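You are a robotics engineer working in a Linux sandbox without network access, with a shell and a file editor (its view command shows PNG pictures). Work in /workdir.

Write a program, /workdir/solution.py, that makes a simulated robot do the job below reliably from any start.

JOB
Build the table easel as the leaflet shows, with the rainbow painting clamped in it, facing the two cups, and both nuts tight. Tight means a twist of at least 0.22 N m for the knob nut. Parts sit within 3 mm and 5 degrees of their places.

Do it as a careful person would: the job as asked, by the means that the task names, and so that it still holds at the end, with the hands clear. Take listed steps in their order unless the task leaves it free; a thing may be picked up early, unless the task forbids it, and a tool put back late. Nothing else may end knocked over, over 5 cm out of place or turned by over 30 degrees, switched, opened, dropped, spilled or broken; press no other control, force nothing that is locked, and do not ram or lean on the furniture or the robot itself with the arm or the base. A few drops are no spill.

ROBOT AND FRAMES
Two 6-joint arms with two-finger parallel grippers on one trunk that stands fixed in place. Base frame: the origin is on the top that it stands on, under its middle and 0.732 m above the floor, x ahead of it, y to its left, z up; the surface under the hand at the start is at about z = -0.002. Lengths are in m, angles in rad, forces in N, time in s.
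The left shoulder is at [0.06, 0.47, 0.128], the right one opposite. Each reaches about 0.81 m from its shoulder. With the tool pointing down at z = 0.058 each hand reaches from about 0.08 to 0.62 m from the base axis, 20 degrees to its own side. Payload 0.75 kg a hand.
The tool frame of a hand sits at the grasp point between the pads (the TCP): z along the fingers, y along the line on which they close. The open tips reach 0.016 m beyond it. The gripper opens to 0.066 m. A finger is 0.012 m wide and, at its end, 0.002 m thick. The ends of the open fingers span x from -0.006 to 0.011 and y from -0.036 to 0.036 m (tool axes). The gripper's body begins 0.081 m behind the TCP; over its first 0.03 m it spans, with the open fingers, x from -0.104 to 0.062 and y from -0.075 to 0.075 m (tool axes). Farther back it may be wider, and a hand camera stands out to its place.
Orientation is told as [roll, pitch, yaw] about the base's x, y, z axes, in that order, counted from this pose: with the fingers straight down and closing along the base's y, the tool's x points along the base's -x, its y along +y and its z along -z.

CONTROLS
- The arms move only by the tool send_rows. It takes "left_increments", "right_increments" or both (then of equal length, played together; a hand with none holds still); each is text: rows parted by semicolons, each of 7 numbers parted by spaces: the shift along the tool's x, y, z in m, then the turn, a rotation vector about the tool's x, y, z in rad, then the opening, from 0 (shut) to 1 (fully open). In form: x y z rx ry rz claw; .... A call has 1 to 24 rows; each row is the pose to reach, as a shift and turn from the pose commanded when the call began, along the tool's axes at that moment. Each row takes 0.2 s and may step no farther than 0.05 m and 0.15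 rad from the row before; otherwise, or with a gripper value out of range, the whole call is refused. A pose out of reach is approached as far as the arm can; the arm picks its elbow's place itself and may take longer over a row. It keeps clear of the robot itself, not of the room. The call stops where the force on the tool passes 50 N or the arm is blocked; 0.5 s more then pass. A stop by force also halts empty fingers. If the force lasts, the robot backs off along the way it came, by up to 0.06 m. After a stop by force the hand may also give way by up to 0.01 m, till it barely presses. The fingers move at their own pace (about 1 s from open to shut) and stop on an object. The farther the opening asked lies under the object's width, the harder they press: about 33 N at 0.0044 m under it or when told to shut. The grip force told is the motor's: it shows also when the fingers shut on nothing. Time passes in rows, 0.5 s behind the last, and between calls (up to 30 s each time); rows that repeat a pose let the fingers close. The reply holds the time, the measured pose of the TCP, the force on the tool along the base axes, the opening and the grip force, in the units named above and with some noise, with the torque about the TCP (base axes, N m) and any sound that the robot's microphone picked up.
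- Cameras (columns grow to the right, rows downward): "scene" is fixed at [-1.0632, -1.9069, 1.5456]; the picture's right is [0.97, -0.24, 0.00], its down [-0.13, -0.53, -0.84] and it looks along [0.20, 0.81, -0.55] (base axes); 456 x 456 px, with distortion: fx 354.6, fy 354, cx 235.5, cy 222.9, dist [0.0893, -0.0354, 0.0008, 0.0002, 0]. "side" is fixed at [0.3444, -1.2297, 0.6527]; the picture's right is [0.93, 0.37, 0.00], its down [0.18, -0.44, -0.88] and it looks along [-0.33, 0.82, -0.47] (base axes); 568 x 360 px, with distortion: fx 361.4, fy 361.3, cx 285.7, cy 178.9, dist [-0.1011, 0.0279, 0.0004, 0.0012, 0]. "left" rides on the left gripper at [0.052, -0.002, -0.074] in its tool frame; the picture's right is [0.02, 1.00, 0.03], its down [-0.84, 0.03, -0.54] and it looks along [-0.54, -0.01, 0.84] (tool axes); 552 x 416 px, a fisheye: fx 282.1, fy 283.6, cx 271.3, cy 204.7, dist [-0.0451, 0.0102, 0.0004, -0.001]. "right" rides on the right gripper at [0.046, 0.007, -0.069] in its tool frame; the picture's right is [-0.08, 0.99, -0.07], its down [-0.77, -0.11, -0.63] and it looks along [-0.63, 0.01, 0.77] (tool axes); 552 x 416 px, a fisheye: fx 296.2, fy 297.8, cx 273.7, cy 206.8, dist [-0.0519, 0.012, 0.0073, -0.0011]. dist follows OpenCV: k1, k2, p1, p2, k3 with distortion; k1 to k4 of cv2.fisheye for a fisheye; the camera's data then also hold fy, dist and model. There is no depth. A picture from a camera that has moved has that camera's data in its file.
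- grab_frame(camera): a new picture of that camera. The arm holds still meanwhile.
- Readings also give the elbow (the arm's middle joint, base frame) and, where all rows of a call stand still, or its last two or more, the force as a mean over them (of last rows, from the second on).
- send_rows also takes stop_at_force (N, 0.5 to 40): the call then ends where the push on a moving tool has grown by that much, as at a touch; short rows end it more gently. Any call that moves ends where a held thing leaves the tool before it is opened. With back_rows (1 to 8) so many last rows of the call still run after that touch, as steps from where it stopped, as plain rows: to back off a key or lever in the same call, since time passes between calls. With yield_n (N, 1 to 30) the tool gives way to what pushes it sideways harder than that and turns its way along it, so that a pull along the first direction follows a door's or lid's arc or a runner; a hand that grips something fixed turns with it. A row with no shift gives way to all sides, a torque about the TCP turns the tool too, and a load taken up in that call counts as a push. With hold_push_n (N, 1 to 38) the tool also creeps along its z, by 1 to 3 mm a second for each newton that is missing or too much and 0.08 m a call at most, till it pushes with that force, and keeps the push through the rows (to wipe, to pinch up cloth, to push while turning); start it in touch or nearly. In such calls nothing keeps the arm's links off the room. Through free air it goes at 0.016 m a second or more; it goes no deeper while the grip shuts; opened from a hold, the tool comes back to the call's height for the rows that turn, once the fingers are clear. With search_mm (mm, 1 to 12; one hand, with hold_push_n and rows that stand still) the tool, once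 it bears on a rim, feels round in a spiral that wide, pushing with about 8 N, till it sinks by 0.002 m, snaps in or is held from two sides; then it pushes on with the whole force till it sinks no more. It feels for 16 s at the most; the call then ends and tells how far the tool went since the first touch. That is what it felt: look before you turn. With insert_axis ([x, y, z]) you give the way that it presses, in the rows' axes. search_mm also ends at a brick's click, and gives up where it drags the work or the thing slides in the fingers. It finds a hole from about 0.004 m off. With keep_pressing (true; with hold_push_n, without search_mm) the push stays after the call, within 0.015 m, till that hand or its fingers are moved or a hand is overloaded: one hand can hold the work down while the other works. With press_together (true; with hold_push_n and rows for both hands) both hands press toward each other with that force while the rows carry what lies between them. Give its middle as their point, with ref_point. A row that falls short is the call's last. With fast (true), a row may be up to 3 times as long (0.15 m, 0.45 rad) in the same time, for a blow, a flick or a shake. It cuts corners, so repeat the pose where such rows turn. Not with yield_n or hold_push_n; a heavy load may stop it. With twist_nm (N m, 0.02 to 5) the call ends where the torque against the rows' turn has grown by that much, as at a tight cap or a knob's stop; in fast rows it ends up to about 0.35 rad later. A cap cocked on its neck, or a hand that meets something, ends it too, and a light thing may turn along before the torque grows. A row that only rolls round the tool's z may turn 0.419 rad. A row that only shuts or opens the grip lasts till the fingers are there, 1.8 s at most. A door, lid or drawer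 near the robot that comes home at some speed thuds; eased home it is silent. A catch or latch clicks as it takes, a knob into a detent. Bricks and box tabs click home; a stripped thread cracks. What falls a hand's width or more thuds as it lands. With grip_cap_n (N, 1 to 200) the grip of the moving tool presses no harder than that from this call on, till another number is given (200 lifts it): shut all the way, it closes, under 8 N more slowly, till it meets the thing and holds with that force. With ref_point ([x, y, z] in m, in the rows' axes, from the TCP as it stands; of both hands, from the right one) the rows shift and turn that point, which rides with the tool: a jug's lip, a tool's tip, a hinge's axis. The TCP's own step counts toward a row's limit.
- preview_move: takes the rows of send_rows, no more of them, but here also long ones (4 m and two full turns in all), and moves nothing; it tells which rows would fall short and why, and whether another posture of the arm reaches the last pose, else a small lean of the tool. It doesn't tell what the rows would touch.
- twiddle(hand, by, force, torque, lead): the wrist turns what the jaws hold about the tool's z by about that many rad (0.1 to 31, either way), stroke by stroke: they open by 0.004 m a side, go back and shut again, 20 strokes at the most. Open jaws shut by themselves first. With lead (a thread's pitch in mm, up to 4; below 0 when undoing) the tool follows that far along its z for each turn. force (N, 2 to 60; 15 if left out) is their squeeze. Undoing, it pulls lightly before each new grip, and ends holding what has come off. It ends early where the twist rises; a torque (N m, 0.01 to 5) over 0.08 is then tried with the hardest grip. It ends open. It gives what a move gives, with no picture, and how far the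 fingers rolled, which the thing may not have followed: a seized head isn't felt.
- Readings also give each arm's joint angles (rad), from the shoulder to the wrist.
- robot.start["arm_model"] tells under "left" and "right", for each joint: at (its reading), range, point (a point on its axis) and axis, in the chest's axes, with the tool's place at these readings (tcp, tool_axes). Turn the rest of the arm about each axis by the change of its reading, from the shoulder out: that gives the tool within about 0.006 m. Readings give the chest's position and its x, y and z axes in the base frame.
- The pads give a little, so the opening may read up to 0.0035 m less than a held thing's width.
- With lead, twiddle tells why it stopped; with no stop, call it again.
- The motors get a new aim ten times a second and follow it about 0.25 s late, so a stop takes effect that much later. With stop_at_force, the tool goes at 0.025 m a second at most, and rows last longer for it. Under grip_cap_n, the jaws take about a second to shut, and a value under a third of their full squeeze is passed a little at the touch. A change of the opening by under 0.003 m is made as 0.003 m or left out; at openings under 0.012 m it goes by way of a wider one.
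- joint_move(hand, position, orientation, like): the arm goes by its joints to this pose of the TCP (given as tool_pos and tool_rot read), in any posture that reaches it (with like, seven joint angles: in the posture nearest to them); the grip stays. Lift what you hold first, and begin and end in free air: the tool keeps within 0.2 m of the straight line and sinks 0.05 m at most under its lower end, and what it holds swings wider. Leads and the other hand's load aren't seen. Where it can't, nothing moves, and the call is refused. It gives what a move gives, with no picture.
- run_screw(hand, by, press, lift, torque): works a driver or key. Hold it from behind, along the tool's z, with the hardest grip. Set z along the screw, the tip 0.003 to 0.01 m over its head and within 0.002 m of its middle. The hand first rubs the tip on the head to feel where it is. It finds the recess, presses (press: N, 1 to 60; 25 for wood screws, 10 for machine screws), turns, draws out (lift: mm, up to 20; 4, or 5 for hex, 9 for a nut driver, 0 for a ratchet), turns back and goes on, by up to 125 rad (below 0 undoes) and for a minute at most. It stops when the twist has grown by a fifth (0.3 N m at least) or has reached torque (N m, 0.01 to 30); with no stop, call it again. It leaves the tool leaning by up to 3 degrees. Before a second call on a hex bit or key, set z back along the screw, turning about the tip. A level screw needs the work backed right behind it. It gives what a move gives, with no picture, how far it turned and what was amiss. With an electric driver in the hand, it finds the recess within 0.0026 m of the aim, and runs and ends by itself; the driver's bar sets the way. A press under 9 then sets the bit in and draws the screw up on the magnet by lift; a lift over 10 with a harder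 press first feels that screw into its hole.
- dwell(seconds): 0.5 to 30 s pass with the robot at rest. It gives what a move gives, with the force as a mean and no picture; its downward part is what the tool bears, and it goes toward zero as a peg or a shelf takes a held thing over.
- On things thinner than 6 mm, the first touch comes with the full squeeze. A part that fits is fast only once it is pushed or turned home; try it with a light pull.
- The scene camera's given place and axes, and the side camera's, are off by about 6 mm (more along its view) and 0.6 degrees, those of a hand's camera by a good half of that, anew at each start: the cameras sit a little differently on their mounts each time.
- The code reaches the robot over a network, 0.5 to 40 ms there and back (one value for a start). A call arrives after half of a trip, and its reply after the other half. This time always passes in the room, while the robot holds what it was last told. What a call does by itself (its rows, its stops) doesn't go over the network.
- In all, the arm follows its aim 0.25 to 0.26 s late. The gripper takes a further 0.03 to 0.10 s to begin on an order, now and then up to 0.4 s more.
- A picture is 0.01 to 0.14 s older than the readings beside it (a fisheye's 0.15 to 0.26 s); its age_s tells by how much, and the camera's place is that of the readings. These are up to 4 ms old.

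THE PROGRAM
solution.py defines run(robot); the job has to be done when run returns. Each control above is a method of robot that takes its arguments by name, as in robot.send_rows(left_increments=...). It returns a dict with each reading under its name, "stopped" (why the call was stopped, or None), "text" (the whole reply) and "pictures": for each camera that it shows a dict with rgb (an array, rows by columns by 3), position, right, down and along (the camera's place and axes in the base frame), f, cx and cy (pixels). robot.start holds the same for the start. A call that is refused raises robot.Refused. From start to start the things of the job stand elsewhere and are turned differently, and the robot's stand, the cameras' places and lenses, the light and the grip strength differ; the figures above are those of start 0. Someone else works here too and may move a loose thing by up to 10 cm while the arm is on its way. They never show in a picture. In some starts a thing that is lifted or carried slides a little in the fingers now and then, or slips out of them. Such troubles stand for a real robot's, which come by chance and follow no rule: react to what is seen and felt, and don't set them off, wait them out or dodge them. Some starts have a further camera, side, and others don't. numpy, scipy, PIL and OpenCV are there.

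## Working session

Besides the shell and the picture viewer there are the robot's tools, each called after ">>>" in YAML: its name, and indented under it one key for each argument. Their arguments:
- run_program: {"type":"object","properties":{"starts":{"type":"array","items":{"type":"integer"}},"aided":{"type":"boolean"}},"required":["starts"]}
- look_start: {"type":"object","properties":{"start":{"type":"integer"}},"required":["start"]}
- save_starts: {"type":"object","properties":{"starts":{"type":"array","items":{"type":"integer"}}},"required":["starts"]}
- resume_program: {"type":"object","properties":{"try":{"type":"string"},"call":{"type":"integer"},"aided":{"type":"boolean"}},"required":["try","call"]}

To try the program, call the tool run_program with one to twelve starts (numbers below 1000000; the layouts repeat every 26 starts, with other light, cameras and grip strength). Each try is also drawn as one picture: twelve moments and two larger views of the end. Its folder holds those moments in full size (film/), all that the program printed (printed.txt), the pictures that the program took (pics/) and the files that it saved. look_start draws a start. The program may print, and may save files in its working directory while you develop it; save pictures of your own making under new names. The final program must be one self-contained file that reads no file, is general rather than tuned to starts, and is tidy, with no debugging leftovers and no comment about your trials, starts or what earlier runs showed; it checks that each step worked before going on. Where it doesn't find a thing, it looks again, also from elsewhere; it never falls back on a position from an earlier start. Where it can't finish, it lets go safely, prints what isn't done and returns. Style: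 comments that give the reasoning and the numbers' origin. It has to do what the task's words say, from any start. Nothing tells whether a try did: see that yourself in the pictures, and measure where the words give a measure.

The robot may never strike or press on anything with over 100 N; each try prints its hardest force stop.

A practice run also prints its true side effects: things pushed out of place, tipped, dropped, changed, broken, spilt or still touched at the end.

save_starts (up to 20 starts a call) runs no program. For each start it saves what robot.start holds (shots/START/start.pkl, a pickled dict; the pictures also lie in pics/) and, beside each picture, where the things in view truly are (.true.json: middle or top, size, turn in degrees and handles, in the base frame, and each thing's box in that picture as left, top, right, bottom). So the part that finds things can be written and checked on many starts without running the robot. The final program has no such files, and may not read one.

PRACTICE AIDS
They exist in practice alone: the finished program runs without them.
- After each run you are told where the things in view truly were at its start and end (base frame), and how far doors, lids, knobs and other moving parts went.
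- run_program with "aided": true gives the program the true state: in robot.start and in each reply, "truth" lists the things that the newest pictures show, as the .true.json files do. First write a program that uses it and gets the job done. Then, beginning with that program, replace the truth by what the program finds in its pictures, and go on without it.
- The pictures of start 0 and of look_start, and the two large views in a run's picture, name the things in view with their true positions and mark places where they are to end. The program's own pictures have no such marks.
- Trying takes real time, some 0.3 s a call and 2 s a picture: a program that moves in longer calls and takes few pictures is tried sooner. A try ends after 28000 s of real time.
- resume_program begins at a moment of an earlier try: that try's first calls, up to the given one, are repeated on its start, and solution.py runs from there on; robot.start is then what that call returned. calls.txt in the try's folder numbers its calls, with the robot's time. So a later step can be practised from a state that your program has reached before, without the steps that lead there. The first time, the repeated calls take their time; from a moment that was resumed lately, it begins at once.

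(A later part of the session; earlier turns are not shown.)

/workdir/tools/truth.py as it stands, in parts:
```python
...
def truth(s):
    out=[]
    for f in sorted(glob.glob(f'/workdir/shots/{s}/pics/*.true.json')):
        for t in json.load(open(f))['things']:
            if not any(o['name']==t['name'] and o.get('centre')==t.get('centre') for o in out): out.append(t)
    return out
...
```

View /workdir/tmp/lay1.png

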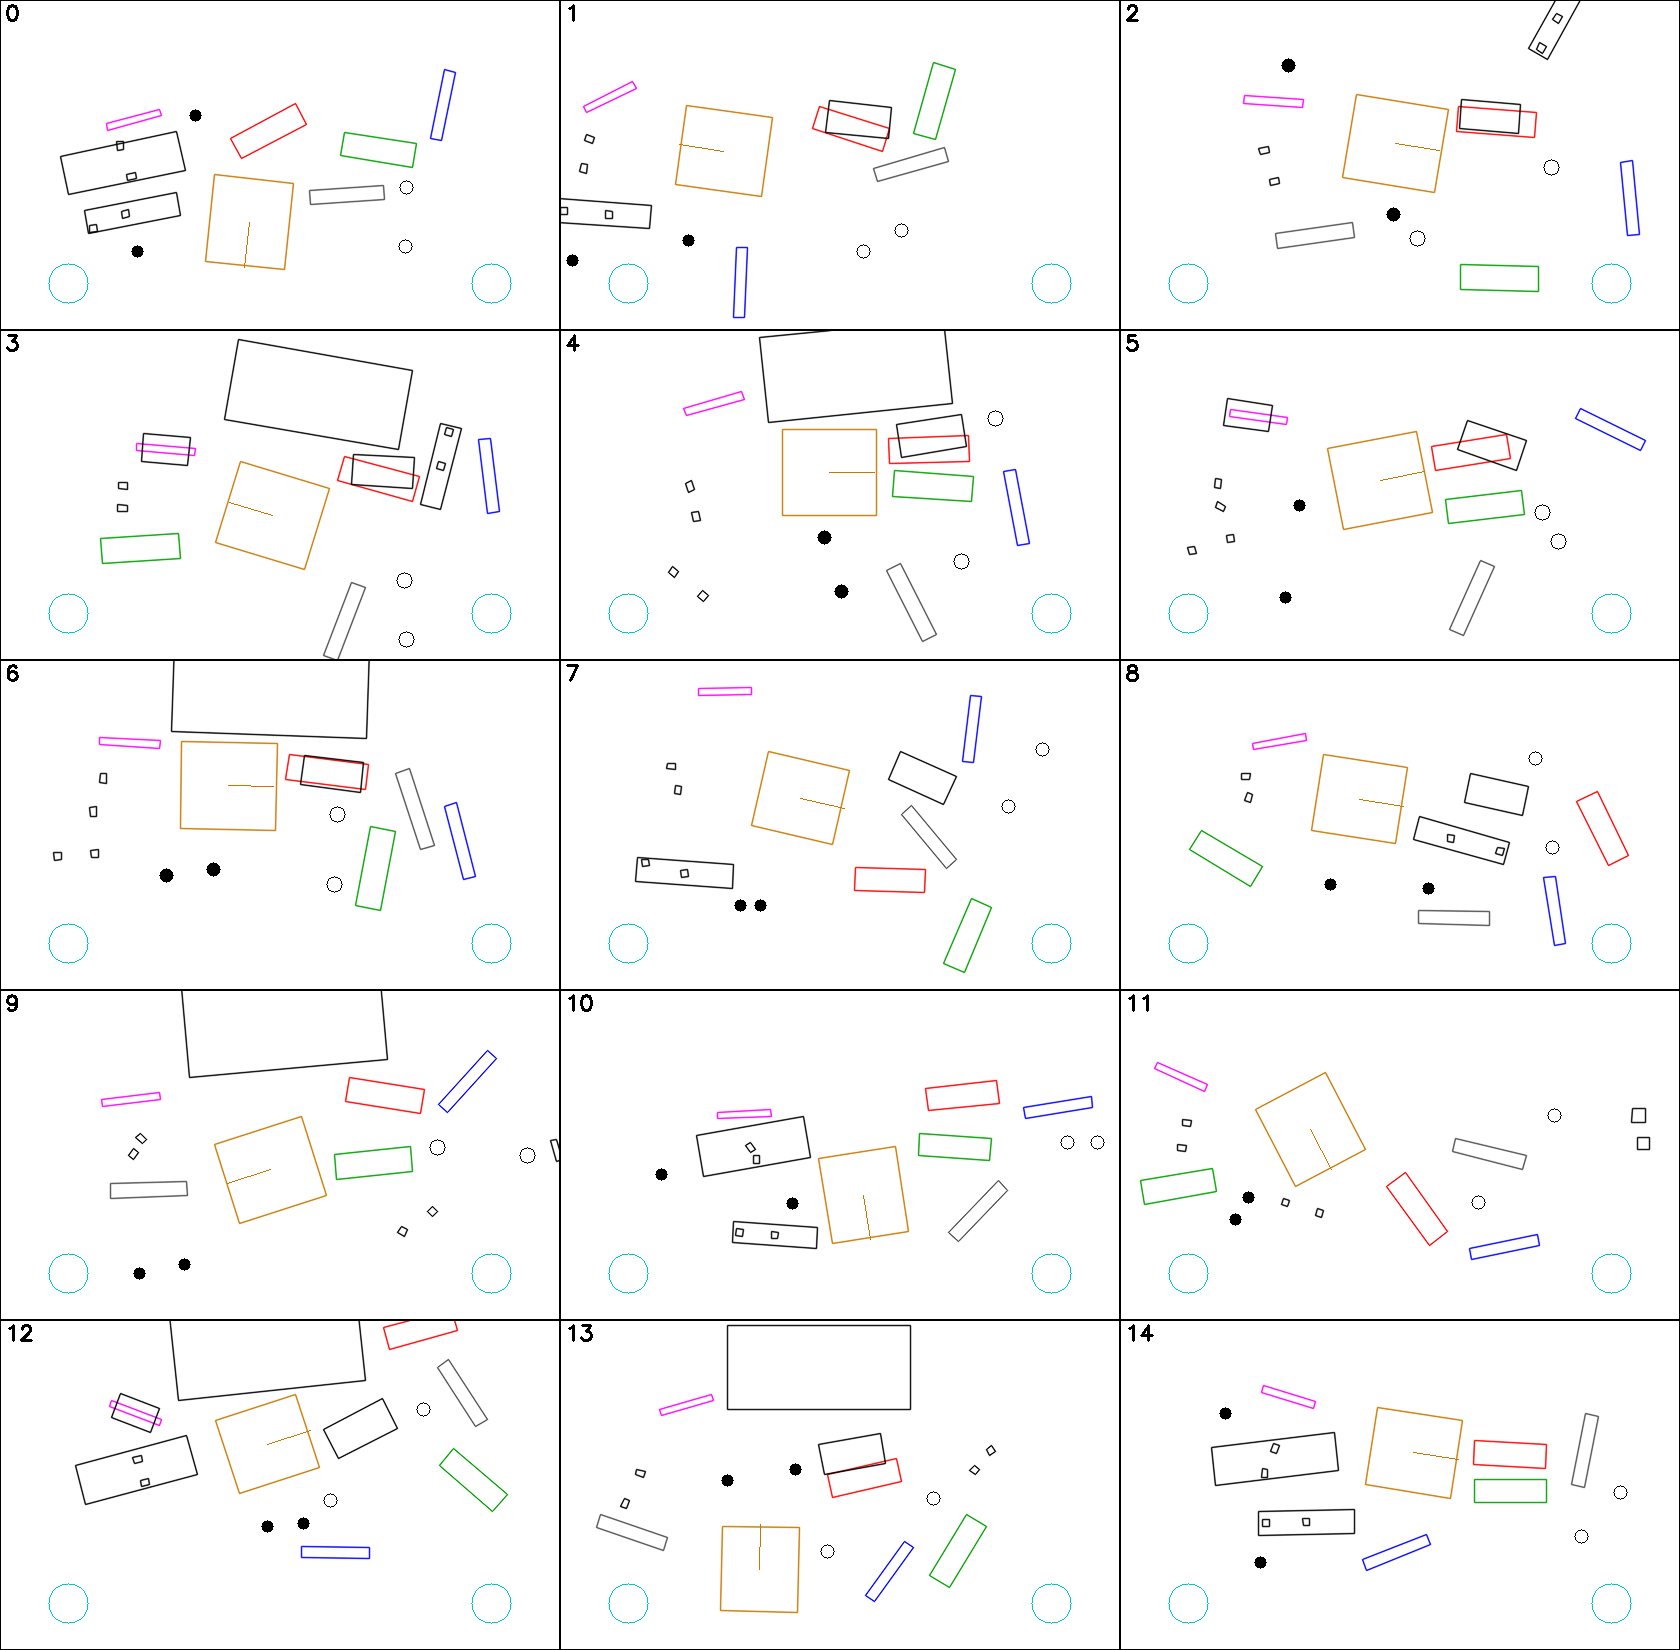

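View /workdir/tmp/lay2.png

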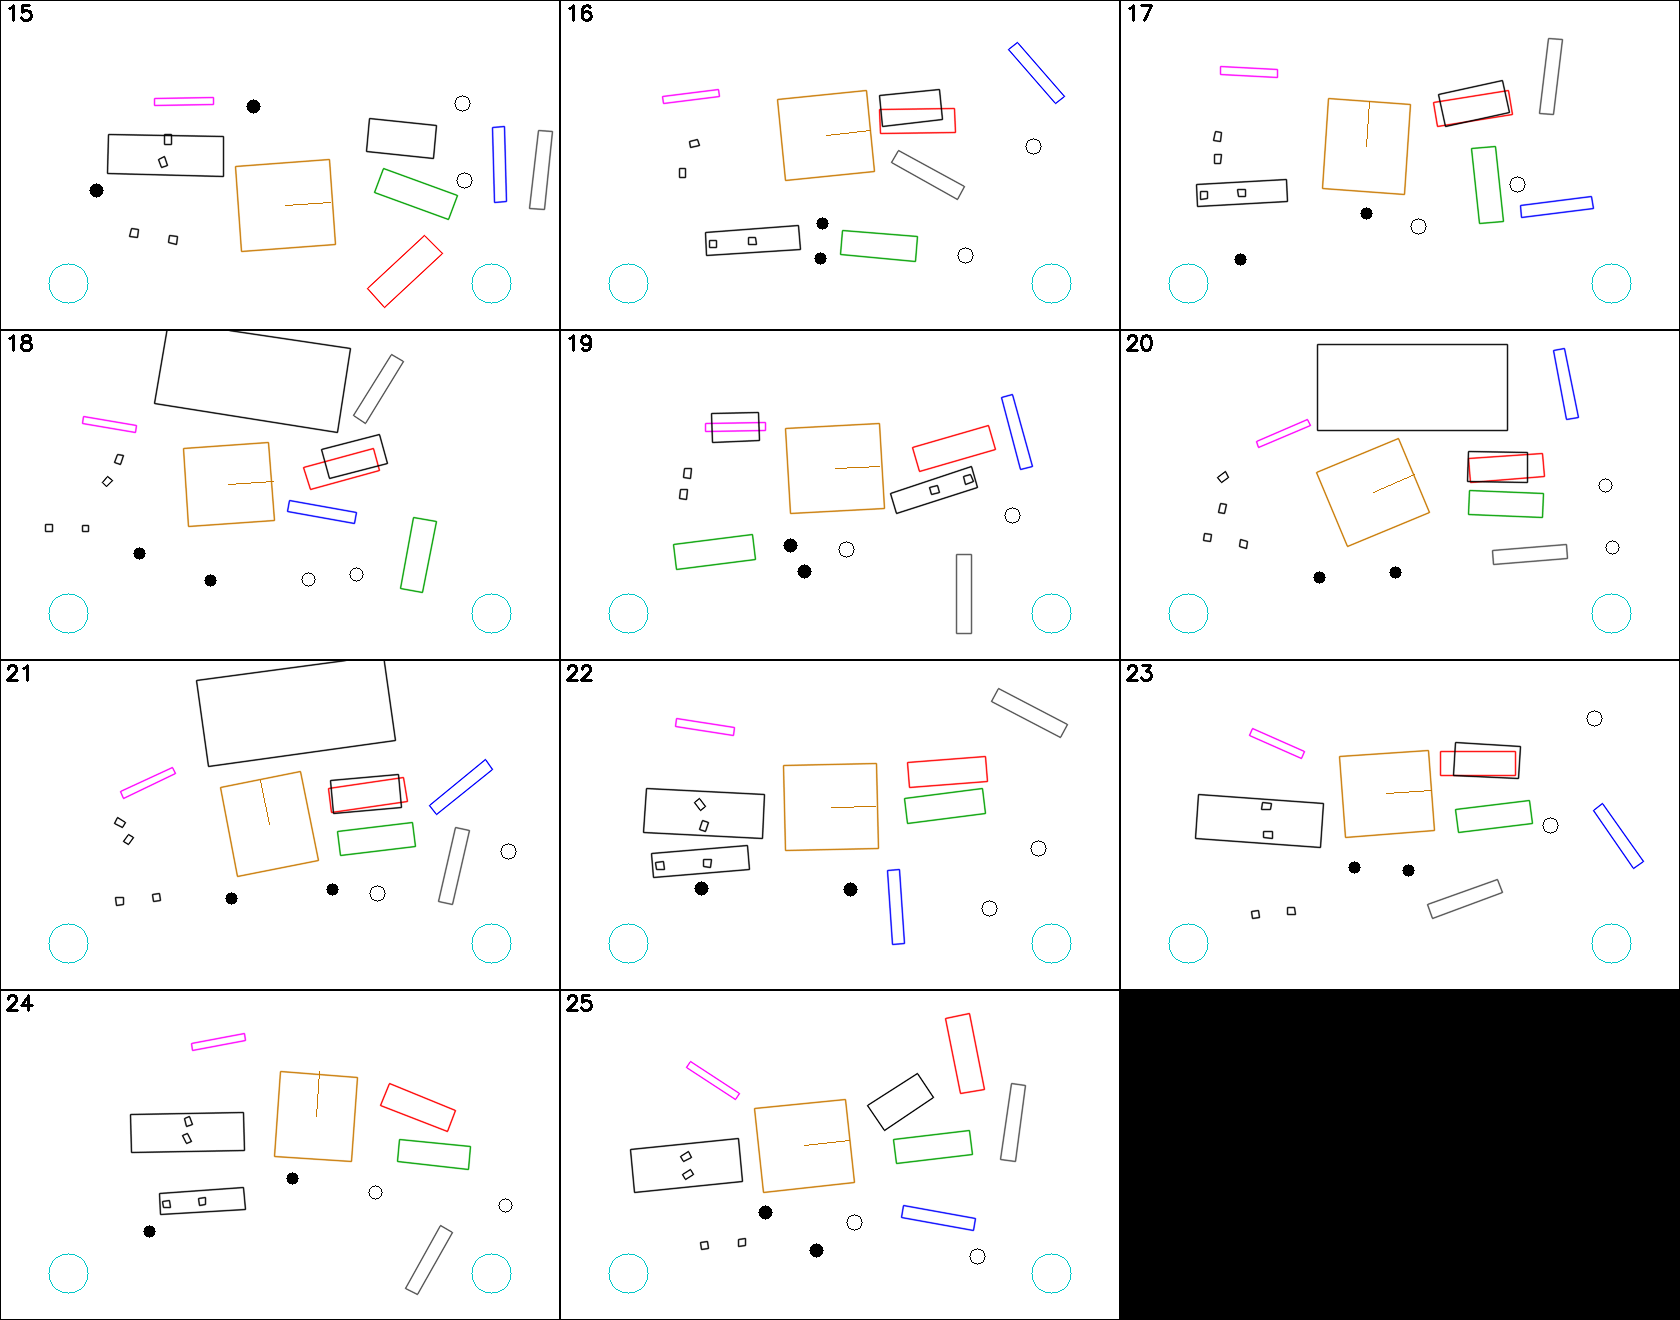

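>>> look_start:
  start: 4

```text
clock: 0.0
left_tool_pos: [0.3431, 0.0825, 0.2335]
left_tool_rot: [0.019, 0.014, -0.007]
left_contact_force: [-0.1, -0.4, 0.1]
left_torque: [-0.05, -0.01, 0.0]
left_width: 0.0659
left_grasp_force: 0.0
left_joint angles: [0.939, 0.485, 0.0, 0.859, 0.0, 1.822, 0.932]
left_elbow: [0.174, 0.315, 0.366]
right_tool_pos: [0.3121, -0.1648, 0.2803]
right_tool_rot: [-0.016, 0.016, 0.007]
right_contact_force: [-0.2, 0.4, 0.0]
right_torque: [0.0, 0.0, 0.0]
right_width: 0.0659
right_grasp_force: 0.1
right_joint angles: [0.88, 0.162, 0.0, 1.189, 0.002, 1.813, 0.873]
right_elbow: [0.1279, -0.3869, 0.4141]
chest position: [-0.0, 0.0001, 0.128]
chest axes: [[1.0, 0.0, 0.0], [0.0, 1.0, 0.0], [0.0, 0.0, 1.0]]
pictures: runs/003_start4/pics/000_scene.png, runs/003_start4/pics/000_right.png, runs/003_start4/pics/000_left.png, runs/003_start4/pics/000_side.png
```

```bash
cd /workdir; python3 -c "
import cv2,numpy as np
ims=[cv2.imread(f'shots/{s}/pics/000_{h}.png') for s in (3,4,7,8,12,20) for h in ('left','right')]
print([i.shape for i in ims])
ims=[cv2.resize(i,(552,416))[::-1,::-1] for i in ims]
cv2.imwrite('tmp/a.png',np.vstack([np.hstack(ims[i:i+4]) for i in range(0,12,4)]))
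"
```

```text
[(416, 552, 3), (416, 552, 3), (416, 552, 3), (416, 552, 3), (416, 552, 3), (416, 552, 3), (416, 552, 3), (416, 552, 3), (416, 552, 3), (416, 552, 3), (416, 552, 3), (416, 552, 3)]
```

View /workdir/tmp/a.png

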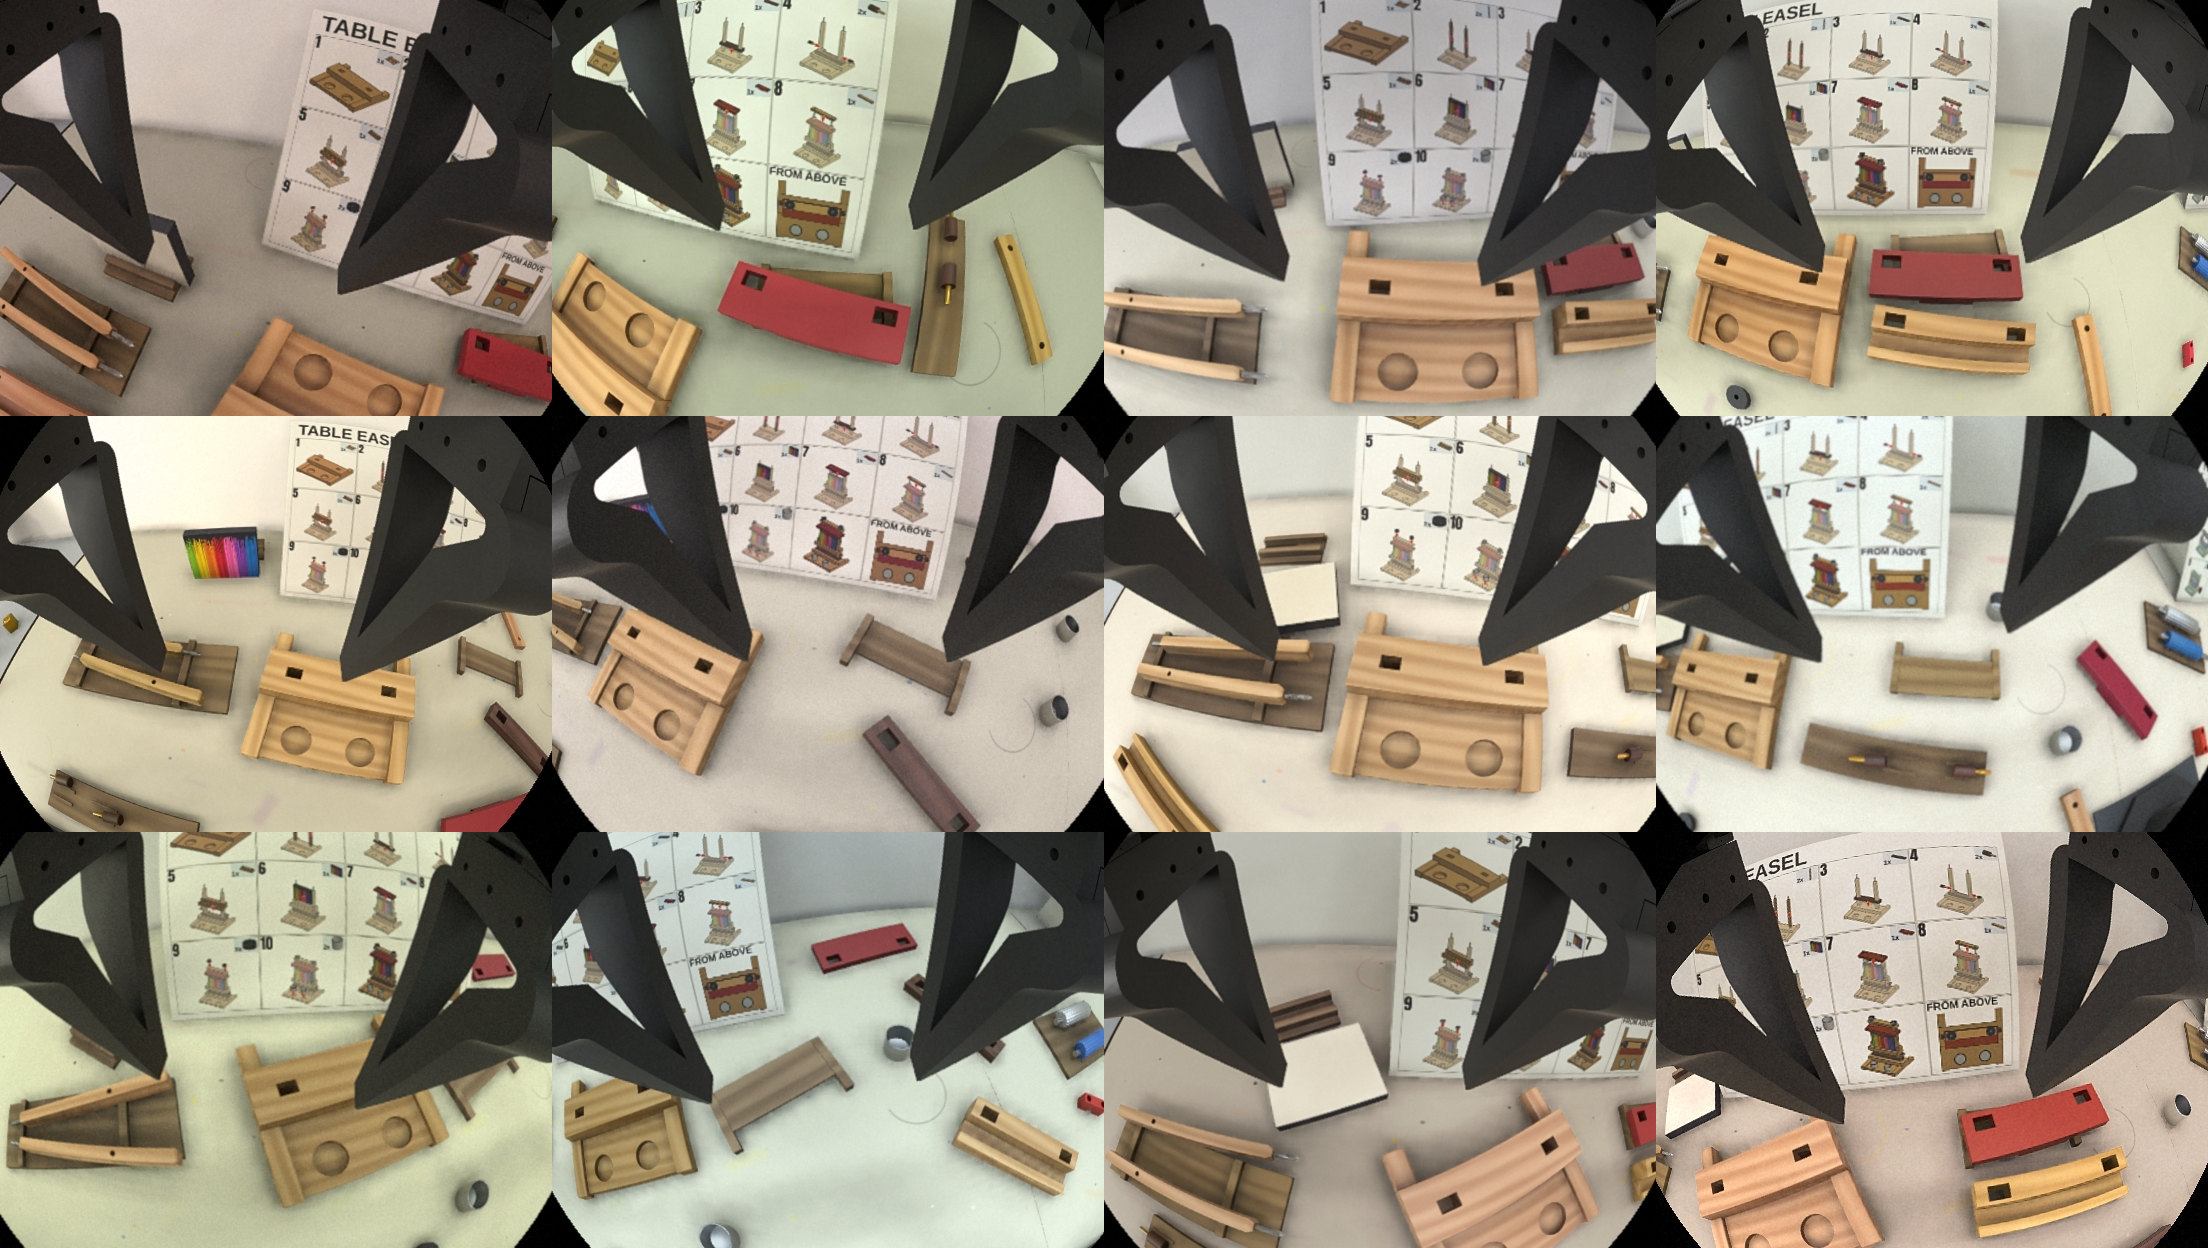

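```bash
cd /workdir; cd tools; python3 -c "
from truth import *
for s in (4,3):
  for t in truth(s): print({k:v for k,v in t.items() if k!='box'})
"; cd ..; cat > solution.py <<'E'
import numpy as np, pickle
from scipy.spatial.transform import Rotation as Rot
R0=np.diag([-1.,1,-1])
def rpy(R): return Rot.from_matrix(R@R0.T).as_euler('xyz')
def Rof(r): return Rot.from_euler('xyz',r).as_matrix()@R0
def run(robot):
    log=[]
    print([a for a in dir(robot) if not a.startswith('_')])
    print(robot.start.get('truth'))
    def jm(h,p,r):
        try:
            o=robot.joint_move(hand=h,position=list(p),orientation=list(r))
            print('JM',h,p,r,'\n',o['text'])
        except robot.Refused as e:
            print('refused',e); return
        o=robot.grab_frame(camera=h); log.append(o)
        print(o.keys()); print(o['text'])
    jm('right',[.25,-.35,.3],[0,0,0])
    jm('left',[.45,.08,.30],[0,-.45,0])
    for y in (.12,.02,-.08,-.17):
        jm('left',[.55,y,.27],[0,-.45,0])
        jm('left',[.52,y,.19],[0,-.45,0])
        jm('left',[.48,y,.11],[0,-.45,0])
        jm('left',[.45,y,.25],[0,-.45,0])
    o=robot.send_rows(left_increments="0 0 -0.02 0 0 0 0;0 0 -0.04 0 0 0 0")
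    print(o.keys(),o['pictures'].keys()); print(o['text'])
    o=robot.preview_move(left_increments="0 0 -0.02 0 0 0 0;0 0 0.84 0 0 0 0")
    print(o.keys()); print(o['text'])
    pickle.dump(log,open('log.pkl','wb'))
E
```

```text
{'name': 'easel base', 'centre': [0.373, 0.023, 0.015], 'size': [0.21, 0.191, 0.038], 'yaw': -90.0, 'tilt': 0, 'foot_top_z': [-0.004, 0.034]}
{'name': 'upright', 'centre': [0.274, 0.32, 0.024], 'size': [0.021, 0.015, 0.267], 'yaw': 9.0, 'tilt': 90, 'foot_top_z': [0.013, 0.034]}
{'name': 'upright', 'centre': [0.341, 0.333, 0.024], 'size': [0.021, 0.015, 0.267], 'yaw': 21.0, 'tilt': 90, 'foot_top_z': [0.013, 0.034]}
{'name': 'ledge peg', 'centre': [0.151, 0.37, 0.012], 'size': [0.017, 0.017, 0.045], 'yaw': -39.0, 'tilt': 90, 'foot_top_z': [0.003, 0.021]}
{'name': 'ledge peg', 'centre': [0.098, 0.305, 0.012], 'size': [0.017, 0.017, 0.045], 'yaw': 140.0, 'tilt': 90, 'foot_top_z': [0.003, 0.021]}
{'name': 'foot rail', 'centre': [0.084, -0.159, 0.005], 'size': [0.177, 0.034, 0.017], 'yaw': -153.0, 'tilt': 0, 'foot_top_z': [-0.004, 0.013]}
{'name': 'ledge', 'centre': [0.342, -0.207, 0.013], 'size': [0.177, 0.057, 0.034], 'yaw': -94.0, 'tilt': 0, 'foot_top_z': [-0.004, 0.03]}
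{'name': 'rainbow painting', 'centre': [0.525, 0.28, 0.058], 'size': [0.134, 0.017, 0.107], 'yaw': 106.0, 'tilt': 0, 'foot_top_z': [0.005, 0.112]}
{'name': 'clamp bar', 'centre': [0.423, -0.198, 0.01], 'size': [0.177, 0.057, 0.023], 'yaw': -88.0, 'tilt': 0, 'foot_top_z': [-0.002, 0.021]}
{'name': 'head rail', 'centre': [0.294, -0.392, 0.003], 'size': [0.168, 0.027, 0.013], 'yaw': -169.0, 'tilt': 0, 'foot_top_z': [-0.004, 0.009]}
{'name': 'steel cup', 'centre': [0.493, -0.345, 0.012], 'size': [0.038, 0.038, 0.032], 'yaw': 36.0, 'tilt': 0, 'foot_top_z': [-0.004, 0.028]}
{'name': 'steel cup', 'centre': [0.174, -0.269, 0.012], 'size': [0.038, 0.038, 0.032], 'yaw': 176.0, 'tilt': 0, 'foot_top_z': [-0.004, 0.028]}
{'name': 'knob nut', 'centre': [0.108, -0.004, 0.004], 'size': [0.033, 0.033, 0.015], 'yaw': -44.0, 'tilt': 0, 'foot_top_z': [-0.004, 0.011]}
{'name': 'knob nut', 'centre': [0.227, 0.034, 0.004], 'size': [0.033, 0.033, 0.015], 'yaw': -20.0, 'tilt': 0, 'foot_top_z': [-0.004, 0.011]}
{'name': 'clamp rest', 'centre': [0.454, -0.203, 0.002], 'size': [0.146, 0.073, 0.012], 'yaw': -81.0, 'tilt': 0, 'foot_top_z': [-0.004, 0.008]}
{'name': 'leaflet', 'centre': [0.599, -0.035, 0.126], 'size': [0.412, 0.189, 0.26], 'yaw': -84.0, 'tilt': 0, 'foot_top_z': [-0.004, 0.257]}
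{'name': 'easel base', 'centre': [0.276, 0.017, 0.01], 'size': [0.206, 0.188, 0.037], 'yaw': 73.0, 'tilt': 0, 'foot_top_z': [-0.008, 0.029]}
{'name': 'upright', 'centre': [0.293, 0.35, 0.018], 'size': [0.021, 0.014, 0.262], 'yaw': -93.0, 'tilt': 90, 'foot_top_z': [0.008, 0.028]}
{'name': 'upright', 'centre': [0.343, 0.349, 0.018], 'size': [0.021, 0.014, 0.262], 'yaw': -94.0, 'tilt': 90, 'foot_top_z': [0.008, 0.028]}
{'name': 'ledge peg', 'centre': [0.463, -0.375, 0.008], 'size': [0.016, 0.016, 0.044], 'yaw': 166.0, 'tilt': 90, 'foot_top_z': [0.0, 0.017]}
{'name': 'ledge peg', 'centre': [0.387, -0.357, 0.008], 'size': [0.016, 0.016, 0.044], 'yaw': 166.0, 'tilt': 90, 'foot_top_z': [0.0, 0.017]}
{'name': 'foot rail', 'centre': [0.041, -0.143, 0.0], 'size': [0.173, 0.033, 0.016], 'yaw': 159.0, 'tilt': 0, 'foot_top_z': [-0.008, 0.008]}
{'name': 'ledge', 'centre': [0.203, 0.31, 0.008], 'size': [0.173, 0.056, 0.033], 'yaw': -86.0, 'tilt': 0, 'foot_top_z': [-0.008, 0.025]}
{'name': 'rainbow painting', 'centre': [0.424, 0.254, 0.053], 'size': [0.131, 0.016, 0.105], 'yaw': 85.0, 'tilt': 0, 'foot_top_z': [0.0, 0.105]}
{'name': 'clamp bar', 'centre': [0.358, -0.219, 0.006], 'size': [0.173, 0.056, 0.023], 'yaw': -105.0, 'tilt': 0, 'foot_top_z': [-0.005, 0.017]}
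{'name': 'head rail', 'centre': [0.365, -0.464, -0.002], 'size': [0.165, 0.027, 0.012], 'yaw': -173.0, 'tilt': 0, 'foot_top_z': [-0.008, 0.004]}
{'name': 'steel cup', 'centre': [0.002, -0.281, 0.007], 'size': [0.037, 0.037, 0.031], 'yaw': -87.0, 'tilt': 0, 'foot_top_z': [-0.008, 0.023]}
{'name': 'steel cup', 'centre': [0.132, -0.276, 0.007], 'size': [0.037, 0.037, 0.031], 'yaw': 122.0, 'tilt': 0, 'foot_top_z': [-0.008, 0.023]}
{'name': 'clamp rest', 'centre': [0.375, -0.229, -0.002], 'size': [0.135, 0.068, 0.012], 'yaw': -93.0, 'tilt': 0, 'foot_top_z': [-0.008, 0.004]}
{'name': 'peg board', 'centre': [0.386, -0.357, -0.003], 'size': [0.186, 0.047, 0.011], 'yaw': 166.0, 'tilt': 0, 'foot_top_z': [-0.008, 0.002]}
{'name': 'leaflet', 'centre': [0.545, -0.085, 0.116], 'size': [0.392, 0.18, 0.248], 'yaw': -100.0, 'tilt': 0, 'foot_top_z': [-0.008, 0.239]}
{'name': 'slotted block', 'centre': [0.424, 0.254, 0.002], 'size': [0.103, 0.062, 0.021], 'yaw': -95.0, 'tilt': 0, 'foot_top_z': [-0.008, 0.012]}
```

>>> run_program:
  starts: [4]
  aided: true

```text
start 4: the program ran to its end; ended at 9 s after 26 calls; force stops 0; side effects: none; picture: runs/004_start4/film.png
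truly, at the start (base frame, m): easel base middle [0.373, 0.023, 0.015], turned -90.0 degrees; upright middle [0.274, 0.32, 0.024], turned 9.0 degrees; upright middle [0.341, 0.333, 0.024], turned 21.0 degrees; ledge peg middle [0.151, 0.37, 0.012], turned -39.0 degrees; ledge peg middle [0.098, 0.305, 0.012], turned 140.0 degrees; foot rail middle [0.084, -0.159, 0.005], turned -153.0 degrees; ledge middle [0.342, -0.207, 0.013], turned -94.0 degrees; rainbow painting middle [0.525, 0.28, 0.058], turned 106.0 degrees; clamp bar middle [0.423, -0.198, 0.01], turned -88.0 degrees; head rail middle [0.294, -0.392, 0.003], turned -169.0 degrees; steel cup middle [0.493, -0.345, 0.012], turned 36.0 degrees; steel cup middle [0.174, -0.269, 0.012], turned 176.0 degrees; knob nut middle [0.108, -0.004, 0.004], turned -44.0 degrees; knob nut middle [0.227, 0.034, 0.004], turned -20.0 degrees; clamp rest middle [0.454, -0.203, 0.002], turned -81.0 degrees; leaflet middle [0.599, -0.035, 0.126], turned -84.0 degrees
truly, at the end (base frame, m): easel base middle [0.373, 0.023, 0.015], turned -90.0 degrees; upright middle [0.274, 0.32, 0.024], turned 9.0 degrees; upright middle [0.341, 0.333, 0.024], turned 21.0 degrees; ledge peg middle [0.151, 0.37, 0.012], turned -39.0 degrees; ledge peg middle [0.098, 0.305, 0.012], turned 140.0 degrees; foot rail middle [0.084, -0.159, 0.005], turned -153.0 degrees; ledge middle [0.342, -0.207, 0.013], turned -94.0 degrees; rainbow painting middle [0.525, 0.28, 0.058], turned 106.0 degrees; clamp bar middle [0.423, -0.198, 0.01], turned -88.0 degrees; head rail middle [0.294, -0.392, 0.003], turned -169.0 degrees; steel cup middle [0.493, -0.345, 0.012], turned 36.0 degrees; steel cup middle [0.174, -0.269, 0.012], turned 176.0 degrees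; knob nut middle [0.108, -0.004, 0.004], turned -44.0 degrees; knob nut middle [0.227, 0.034, 0.004], turned -20.0 degrees; leaflet middle [0.599, -0.035, 0.126], turned -84.0 degrees; clamp rest middle [0.454, -0.203, 0.002], turned -81.0 degrees
0.12, -0.05]
left_width: 0.0659
left_grasp_force: 0.0
left_joint angles: [0.93, 0.833, 0.0, 0.763, -0.363, 1.323, 0.972]
left_elbow: [0.2171, 0.26, 0.2859]
right_tool_pos: [0.2504, -0.3477, 0.2967]
right_tool_rot: [-0.005, 0.011, 0.004]
right_contact_force: [2.3, 2.8, 2.4]
right_torque: [0.05, -0.06, -0.06]
right_width: 0.0659
right_grasp_force: 0.2
right_joint angles: [0.569, -0.403, 0.0, 1.744, 0.002, 1.815, 0.565]
right_elbow: [0.007, -0.5041, 0.427]
chest position: [-0.0, 0.0001, 0.128]
chest axes: [[1.0, 0.0, 0.0], [0.0, 1.0, 0.0], [0.0, 0.0, 1.0]]
dict_keys(['stopped', 'text', 'taken', 'truth', 'pictures'])
taken
refused it found no way there; nothing moved
refused it found no way there; nothing moved
refused it found no way there; nothing moved
refused it found no way there; nothing moved
refused it found no way there; nothing moved
refused it found no way there; nothing moved
refused it found no way there; nothing moved
refused it found no way there; nothing moved
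refused it found no way there; nothing moved
dict_keys(['stopped', 'text', 'clock', 'left_tool_pos', 'left_tool_rot', 'left_contact_force', 'left_torque', 'left_width', 'left_grasp_force', 'left_joint angles', 'left_elbow', 'right_tool_pos', 'right_tool_rot', 'right_contact_force', 'right_torque', 'right_width', 'right_grasp_force', 'right_joint angles', 'right_elbow', "left joints allow a turn about the tool's z of", 'chest position', 'chest axes', 'truth', 'pictures']) dict_keys([])
clock: 9.2
left_tool_pos: [0.4627, 0.0236, 0.1169]
left_tool_rot: [0.047, -0.415, -0.021]
left_contact_force: [0.6, -0.6, -3.7]
left_torque: [-0.09, 0.03, -0.07]
left_width: 0.0097
left_grasp_force: 0.0
left_joint angles: [0.953, 0.799, 0.0, 0.754, -0.367, 1.382, 0.974]
left_elbow: [0.2082, 0.2611, 0.2948]
right_tool_pos: [0.2504, -0.3477, 0.2967]
right_tool_rot: [-0.005, 0.011, 0.004]
right_contact_force: [2.4, 2.5, 2.2]
right_torque: [0.04, -0.06, -0.09]
right_width: 0.0659
right_grasp_force: 0.0
right_joint angles: [0.569, -0.403, 0.0, 1.744, 0.002, 1.815, 0.565]
right_elbow: [0.007, -0.5041, 0.427]
left joints allow a turn about the tool's z of: [4.014, -2.094]
chest position: [-0.0, 0.0001, 0.128]
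chest axes: [[1.0, 0.0, 0.0], [0.0, 1.0, 0.0], [0.0, 0.0, 1.0]]
dict_keys(['stopped', 'text', 'left hand would fall short', 'truth', 'pictures'])
left hand would fall short: row 2 (row 2: joint 2 at its end (1 is at the shoulder); short by 0.639 m and 0.0 rad; no clear posture reaches the last pose from here)
```

```bash
cd /workdir; ls -R runs/004_start4; cat runs/004_start4/calls.txt; head -c 9000 runs/004_start4/printed.txt | cut -c1-600
```

```text
runs/004_start4:
calls.txt
film
film.png
log.pkl
pics
printed.txt
solution.py

runs/004_start4/film:
00_0s.png
01_0s.png
02_0s.png
03_6s.png
04_6s.png
05_6s.png
06_6s.png
07_6s.png
08_6s.png
09_9s.png
10_9s.png
11_9s.png

runs/004_start4/pics:
000_left.json
000_left.png
000_right.json
000_right.png
000_scene.json
000_scene.png
000_side.json
000_side.png
002_right.json
002_right.png
004_left.json
004_left.png
007_left.json
007_left.png
010_left.json
010_left.png
012_left.json
012_left.png
016_left.json
016_left.png
1 1.4 s joint_move
2 1.4 s grab_frame
3 2.8 s joint_move
4 2.9 s grab_frame
5 4.4 s joint_move
6 4.4 s grab_frame
7 5.6 s joint_move
8 5.6 s grab_frame
9 6.8 s joint_move
10 6.8 s grab_frame
11 8.1 s joint_move
12 8.1 s grab_frame
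13 9.2 s send_rows
14 9.2 s preview_move
['Refused', 'start']
[{'name': 'easel base', 'centre': [0.373, 0.023, 0.015], 'size': [0.21, 0.191, 0.038], 'yaw': -90.0, 'tilt': 0, 'foot_top_z': [-0.004, 0.034]}, {'name': 'upright', 'centre': [0.274, 0.32, 0.024], 'size': [0.021, 0.015, 0.267], 'yaw': 9.0, 'tilt': 90, 'foot_top_z': [0.013, 0.034]}, {'name': 'upright', 'centre': [0.341, 0.333, 0.024], 'size': [0.021, 0.015, 0.267], 'yaw': 21.0, 'tilt': 90, 'foot_top_z': [0.013, 0.034]}, {'name': 'ledge peg', 'centre': [0.151, 0.37, 0.012], 'size': [0.017, 0.017, 0.045], 'yaw': -39.0, 'tilt': 90, 'foot_top_z': [0.003, 0.021]}, {'name': 'ledge peg', 'centre': [0.0
JM right [0.25, -0.35, 0.3] [0, 0, 0] 
 clock: 1.4
left_tool_pos: [0.343, 0.082, 0.2335]
left_tool_rot: [0.017, 0.014, -0.007]
left_contact_force: [1.2, -2.4, 1.2]
left_torque: [0.04, 0.01, 0.02]
left_width: 0.0659
left_grasp_force: 0.0
left_joint angles: [0.939, 0.485, 0.0, 0.859, 0.002, 1.82, 0.932]
left_elbow: [0.174, 0.315, 0.366]
right_tool_pos: [0.2513, -0.3467, 0.2972]
right_tool_rot: [-0.003, 0.011, 0.002]
right_contact_force: [2.5, 3.0, 3.0]
right_torque: [0.05, -0.05, -0.08]
right_width: 0.0659
right_grasp_force: 0.1
right_joint angles: [0.571, -0.401, 0.0, 1.738, 0.002, 1.815, 0.567]
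right_elbow: [0.008, -0.5041, 0.4271]
chest position: [-0.0, 0.0001, 0.128]
chest axes: [[1.0, -0.0001, 0.0], [0.0001, 1.0, 0.0], [0.0, 0.0, 1.0]]
dict_keys(['stopped', 'text', 'taken', 'truth', 'pictures'])
taken
JM left [0.45, 0.08, 0.3] [0, -0.45, 0] 
 clock: 2.8
left_tool_pos: [0.4473, 0.0768, 0.292]
left_tool_rot: [0.007, -0.433, -0.009]
left_contact_force: [-1.4, 1.7, -0.3]
left_torque: [-0.14, -0.02, 0.02]
left_width: 0.0659
left_grasp_force: 0.1
left_joint angles: [0.915, 0.738, 0.0, 0.257, -0.354, 1.859, 0.756]
left_elbow: [0.2099, 0.2749, 0.3099]
right_tool_pos: [0.2505, -0.3477, 0.2967]
right_tool_rot: [-0.005, 0.011, 0.004]
right_contact_force: [2.8, 2.5, 1.9]
right_torque: [0.05, -0.03, -0.04]
right_width: 0.0659
right_grasp_force: 0.0
right_joint angles: [0.569, -0.403, 0.0, 1.744, 0.002, 1.815, 0.565]
right_elbow: [0.007, -0.5041, 0.427]
chest position: [-0.0, 0.0001, 0.128]
chest axes: [[1.0, 0.0, 0.0], [0.0, 1.0, 0.0], [0.0, 0.0, 1.0]]
dict_keys(['stopped', 'text', 'taken', 'truth', 'pictures'])
taken
refused it found no way there; nothing moved
JM left [0.52, 0.12, 0.19] [0, -0.45, 0] 
 clock: 4.4
left_tool_pos: [0.5182, 0.1196, 0.1644]
left_tool_rot: [0.045, -0.41, -0.026]
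left_contact_force: [5.8, -5.2, 0.2]
left_torque: [0.14, 0.07, -0.07]
left_width: 0.0659
left_grasp_force: 0.1
left_joint angles: [0.757, 0.611, 0.0, 0.935, -0.312, 1.326, 0.773]
left_elbow: [0.22, 0.318, 0.34]
right_tool_pos: [0.2505, -0.3477, 0.2967]
right_tool_rot: [-0.005, 0.011, 0.004]
right_contact_force: [1.8, 2.5, 3.1]
right_torque: [0.04, -0.03, -0.08]
right_width: 0.0659
right_grasp_force: 0.1
right_joint angles: [0.569, -0.403, 0.0, 1.744, 0.002, 1.815, 0.565]
right_elbow: [0.007, -0.5041, 0.427]
chest position: [-0.0, 0.0001, 0.128]
chest axes: [[1.0, 0.0, 0.0], [0.0, 1.0, 0.0], [0.0, 0.0, 1.0]]
dict_keys(['stopped', 'text', 'taken', 'truth', 'pictures'])
taken
JM left [0.48, 0.12, 0.11] [0, -0.45, 0] 
 clock: 5.6
left_tool_pos: [0.4799, 0.1226, 0.0905]
left_tool_rot: [0.034, -0.421, -0.011]
left_contact_force: [6.9, -6.7, 0.3]
left_torque: [0.05, 0.1, -0.04]
left_width: 0.0659
left_grasp_force: 0.1
left_joint angles: [0.806, 0.524, 0.0, 1.335, -0.375, 1.037, 0.955]
left_elbow: [0.1987, 0.3239, 0.3581]
right_tool_pos: [0.2505, -0.3477, 0.2967]
right_tool_rot: [-0.005, 0.011, 0.004]
right_contact_force: [3.1, 2.9, 2.0]
right_torque: [0.04, 0.01, -0.06]
right_width: 0.0659
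right_grasp_force: 0.0
right_joint angles: [0.569, -0.403, 0.0, 1.744, 0.002, 1.815, 0.565]
right_elbow: [0.007, -0.5041, 0.427]
chest position: [-0.0, 0.0001, 0.128]
chest axes: [[1.0, 0.0, 0.0], [0.0, 1.0, 0.0], [0.0, 0.0, 1.0]]
dict_keys(['stopped', 'text', 'taken', 'truth', 'pictures'])
taken
JM left [0.45, 0.12, 0.25] [0, -0.45, 0] 
 clock: 6.8
left_tool_pos: [0.452, 0.1205, 0.2276]
left_tool_rot: [0.039, -0.422, -0.005]
left_contact_force: [0.0, 1.1, -3.9]
left_torque: [-0.06, -0.11, 0.07]
left_width: 0.0659
left_grasp_force: 0.1
left_joint angles: [0.855, 0.41, 0.0, 1.059, -0.344, 1.422, 0.866]
left_elbow: [0.1741, 0.339, 0.379]
right_tool_pos: [0.2505, -0.3477, 0.2967]
right_tool_rot: [-0.005, 0.011, 0.004]
right_contact_force: [2.1, 2.2, 2.5]
right_torque: [0.05, -0.04, -0.05]
right_width: 0.0659
right_grasp_force: 0.1
right_joint angles: [0.569, -0.403, 0.0, 1.744, 0.002, 1.815, 0.565]
right_elbow: [0.007, -0.5041, 0.427]
chest position: [-0.0, 0.0001, 0.128]
chest axes: [[1.0, 0.0, 0.0], [0.0, 1.0, 0.0], [0.0, 0.0, 1.0]]
dict_keys(['stopped', 'text', 'taken', 'truth', 'pictures'])
taken
refused it found no way there; nothing moved
refused it found no way there; nothing moved
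JM left [0.48, 0.02, 0.11] [0, -0.45, 0] 
 clock: 8.1
left_tool_pos: [0.4777, 0.0248, 0.0969]
left_tool_rot: [0.031, -0.422, -0.013]
left_contact_force: [-7.4, 10.9, -1.6]
left_torque: [0.06, 0.12, -0.05]
left_width: 0.0659
left_grasp_force: 0.0
left_joint angles: [0.93, 0.833, 0.0, 0.763, -0.363, 1.323, 0.972]
left_elbow: [0.2171, 0.26, 0.2859]
right_tool_pos: [0.2504, -0.3477, 0.2967]
right_tool_rot: [-0.005, 0.011, 0.004]
right_contact_force: [2.3, 2.8, 2.4]
right_torque: [0.05, -0.06, -0.06]
right_width: 0.0659
right_grasp_force: 0.2
right_joint angles: [0.569, -0.403, 0.0, 1.744, 0.002, 1.815, 0.565]
right_elbow: [0.007, -0.5041, 0.427]
chest position: [-0.0, 0.0001, 0.128]
chest axes: [[1.0, 0.0, 0.0], [0.0, 1.0, 0.0], [0.0, 0.0, 1.0]]
dict_keys(['stopped', 'text', 'taken', 'truth', 'pictures'])
taken
refused it found no way there; nothing moved
refused it found no way there; nothing moved
refused it found no way there; nothing moved
refused it found no way there; nothing moved
refused it found no way there; nothing moved
refused it found no way there; nothing moved
refused it found no way there; nothing moved
refused it found no way there; nothing moved
refused it found no way there; nothing moved
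dict_keys(['stopped', 'text', 'clock', 'left_tool_pos', 'left_tool_rot', 'left_contact_force', 'left_torque', 'left_width', 'left_grasp_force', 'left_joint angles', 'left_elbow', 'right_tool_pos', 'right_tool_rot', 'right_contact_force', 'right_torque', 'right_width', 'right_grasp_force', 'right_joint angles', 'right_elbow', "left joints allow a turn about the tool's z of", 'chest position', 'chest axes', 'truth', 'pictures']) dict_keys([])
clock: 9.2
left_tool_pos: [0.4627, 0.0236, 0.1169]
left_tool_rot: [0.047, -0.415, -0.021]
left_contact_force: [0.6, -0.6, -3.7]
left_torque: [-0.09, 0.03, -0.07]
left_width: 0.0097
left_grasp_force: 0.0
left_joint angles: [0.953, 0.799, 0.0, 0.754, -0.367, 1.382, 0.974]
left_elbow: [0.2082, 0.2611, 0.2948]
right_tool_pos: [0.2504, -0.3477, 0.2967]
right_tool_rot: [-0.005, 0.011, 0.004]
right_contact_force: [2.4, 2.5, 2.2]
right_torque: [0.04, -0.06, -0.09]
right_width: 0.0659
right_grasp_force: 0.0
right_joint angles: [0.569, -0.403, 0.0, 1.744, 0.002, 1.815, 0.565]
right_elbow: [0.007, -0.5041, 0.427]
left joints allow a turn about the tool's z of: [4.014, -2.094]
chest position: [-0.0, 0.0001, 0.128]
chest axes: [[1.0, 0.0, 0.0], [0.0, 1.0, 0.0], [0.0, 0.0, 1.0]]
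dict_keys(['stopped', 'text',
```

View /workdir/runs/004_start4/film.png

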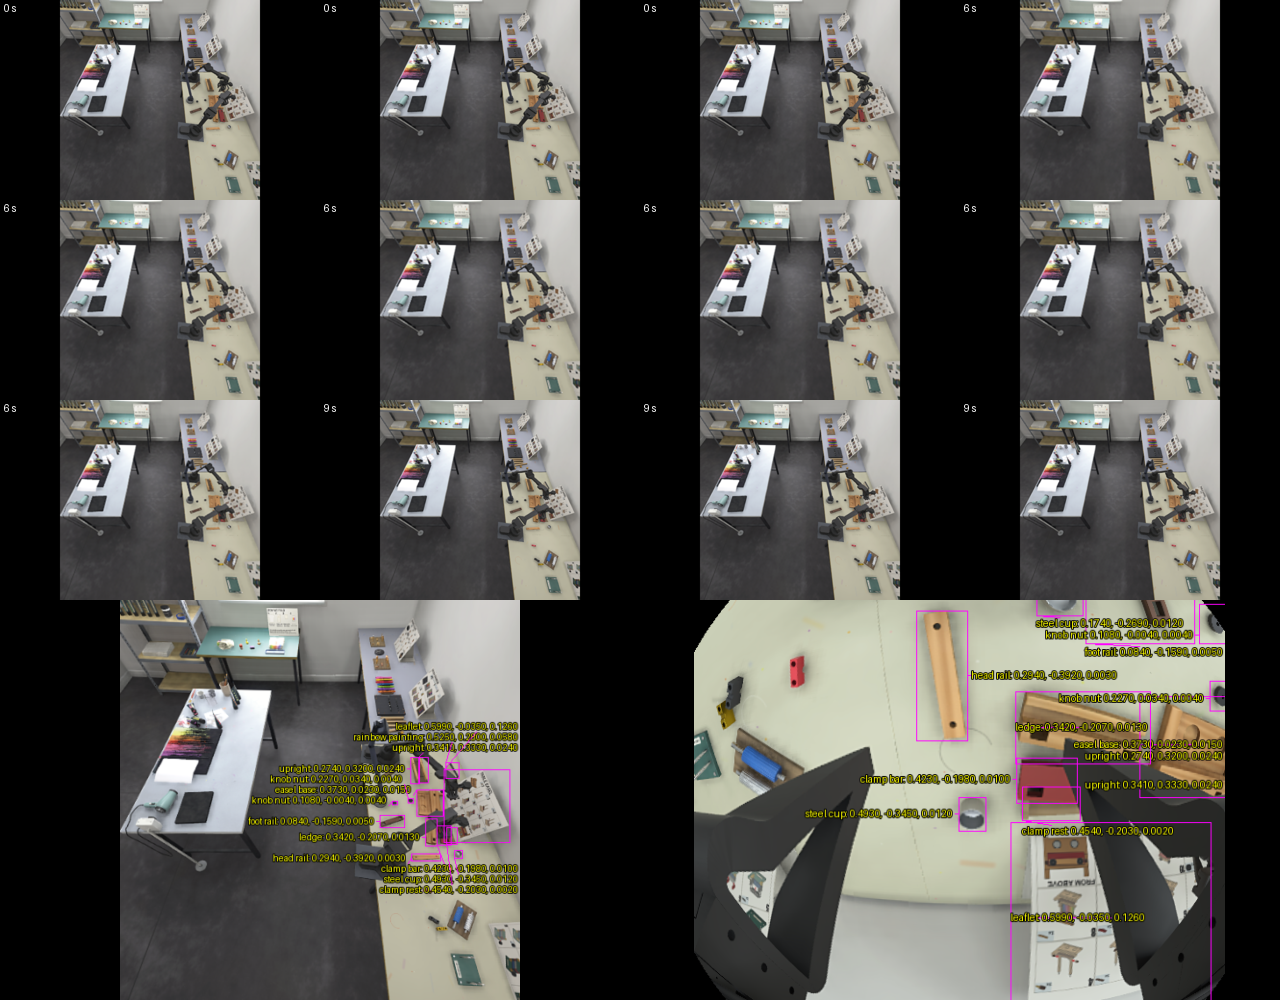

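```bash
cd /workdir; python3 -c "
import cv2,numpy as np
ims=[cv2.resize(cv2.imread(f'runs/004_start4/pics/{n:03d}_left.png')[::-1,::-1],None,fx=1.8,fy=1.8,interpolation=cv2.INTER_CUBIC) for n in (4,7,10,16)]
cv2.imwrite('tmp/a.png',np.vstack([np.hstack(ims[i:i+2]) for i in range(0,4,2)]))
"
```

```text
(no output)
```

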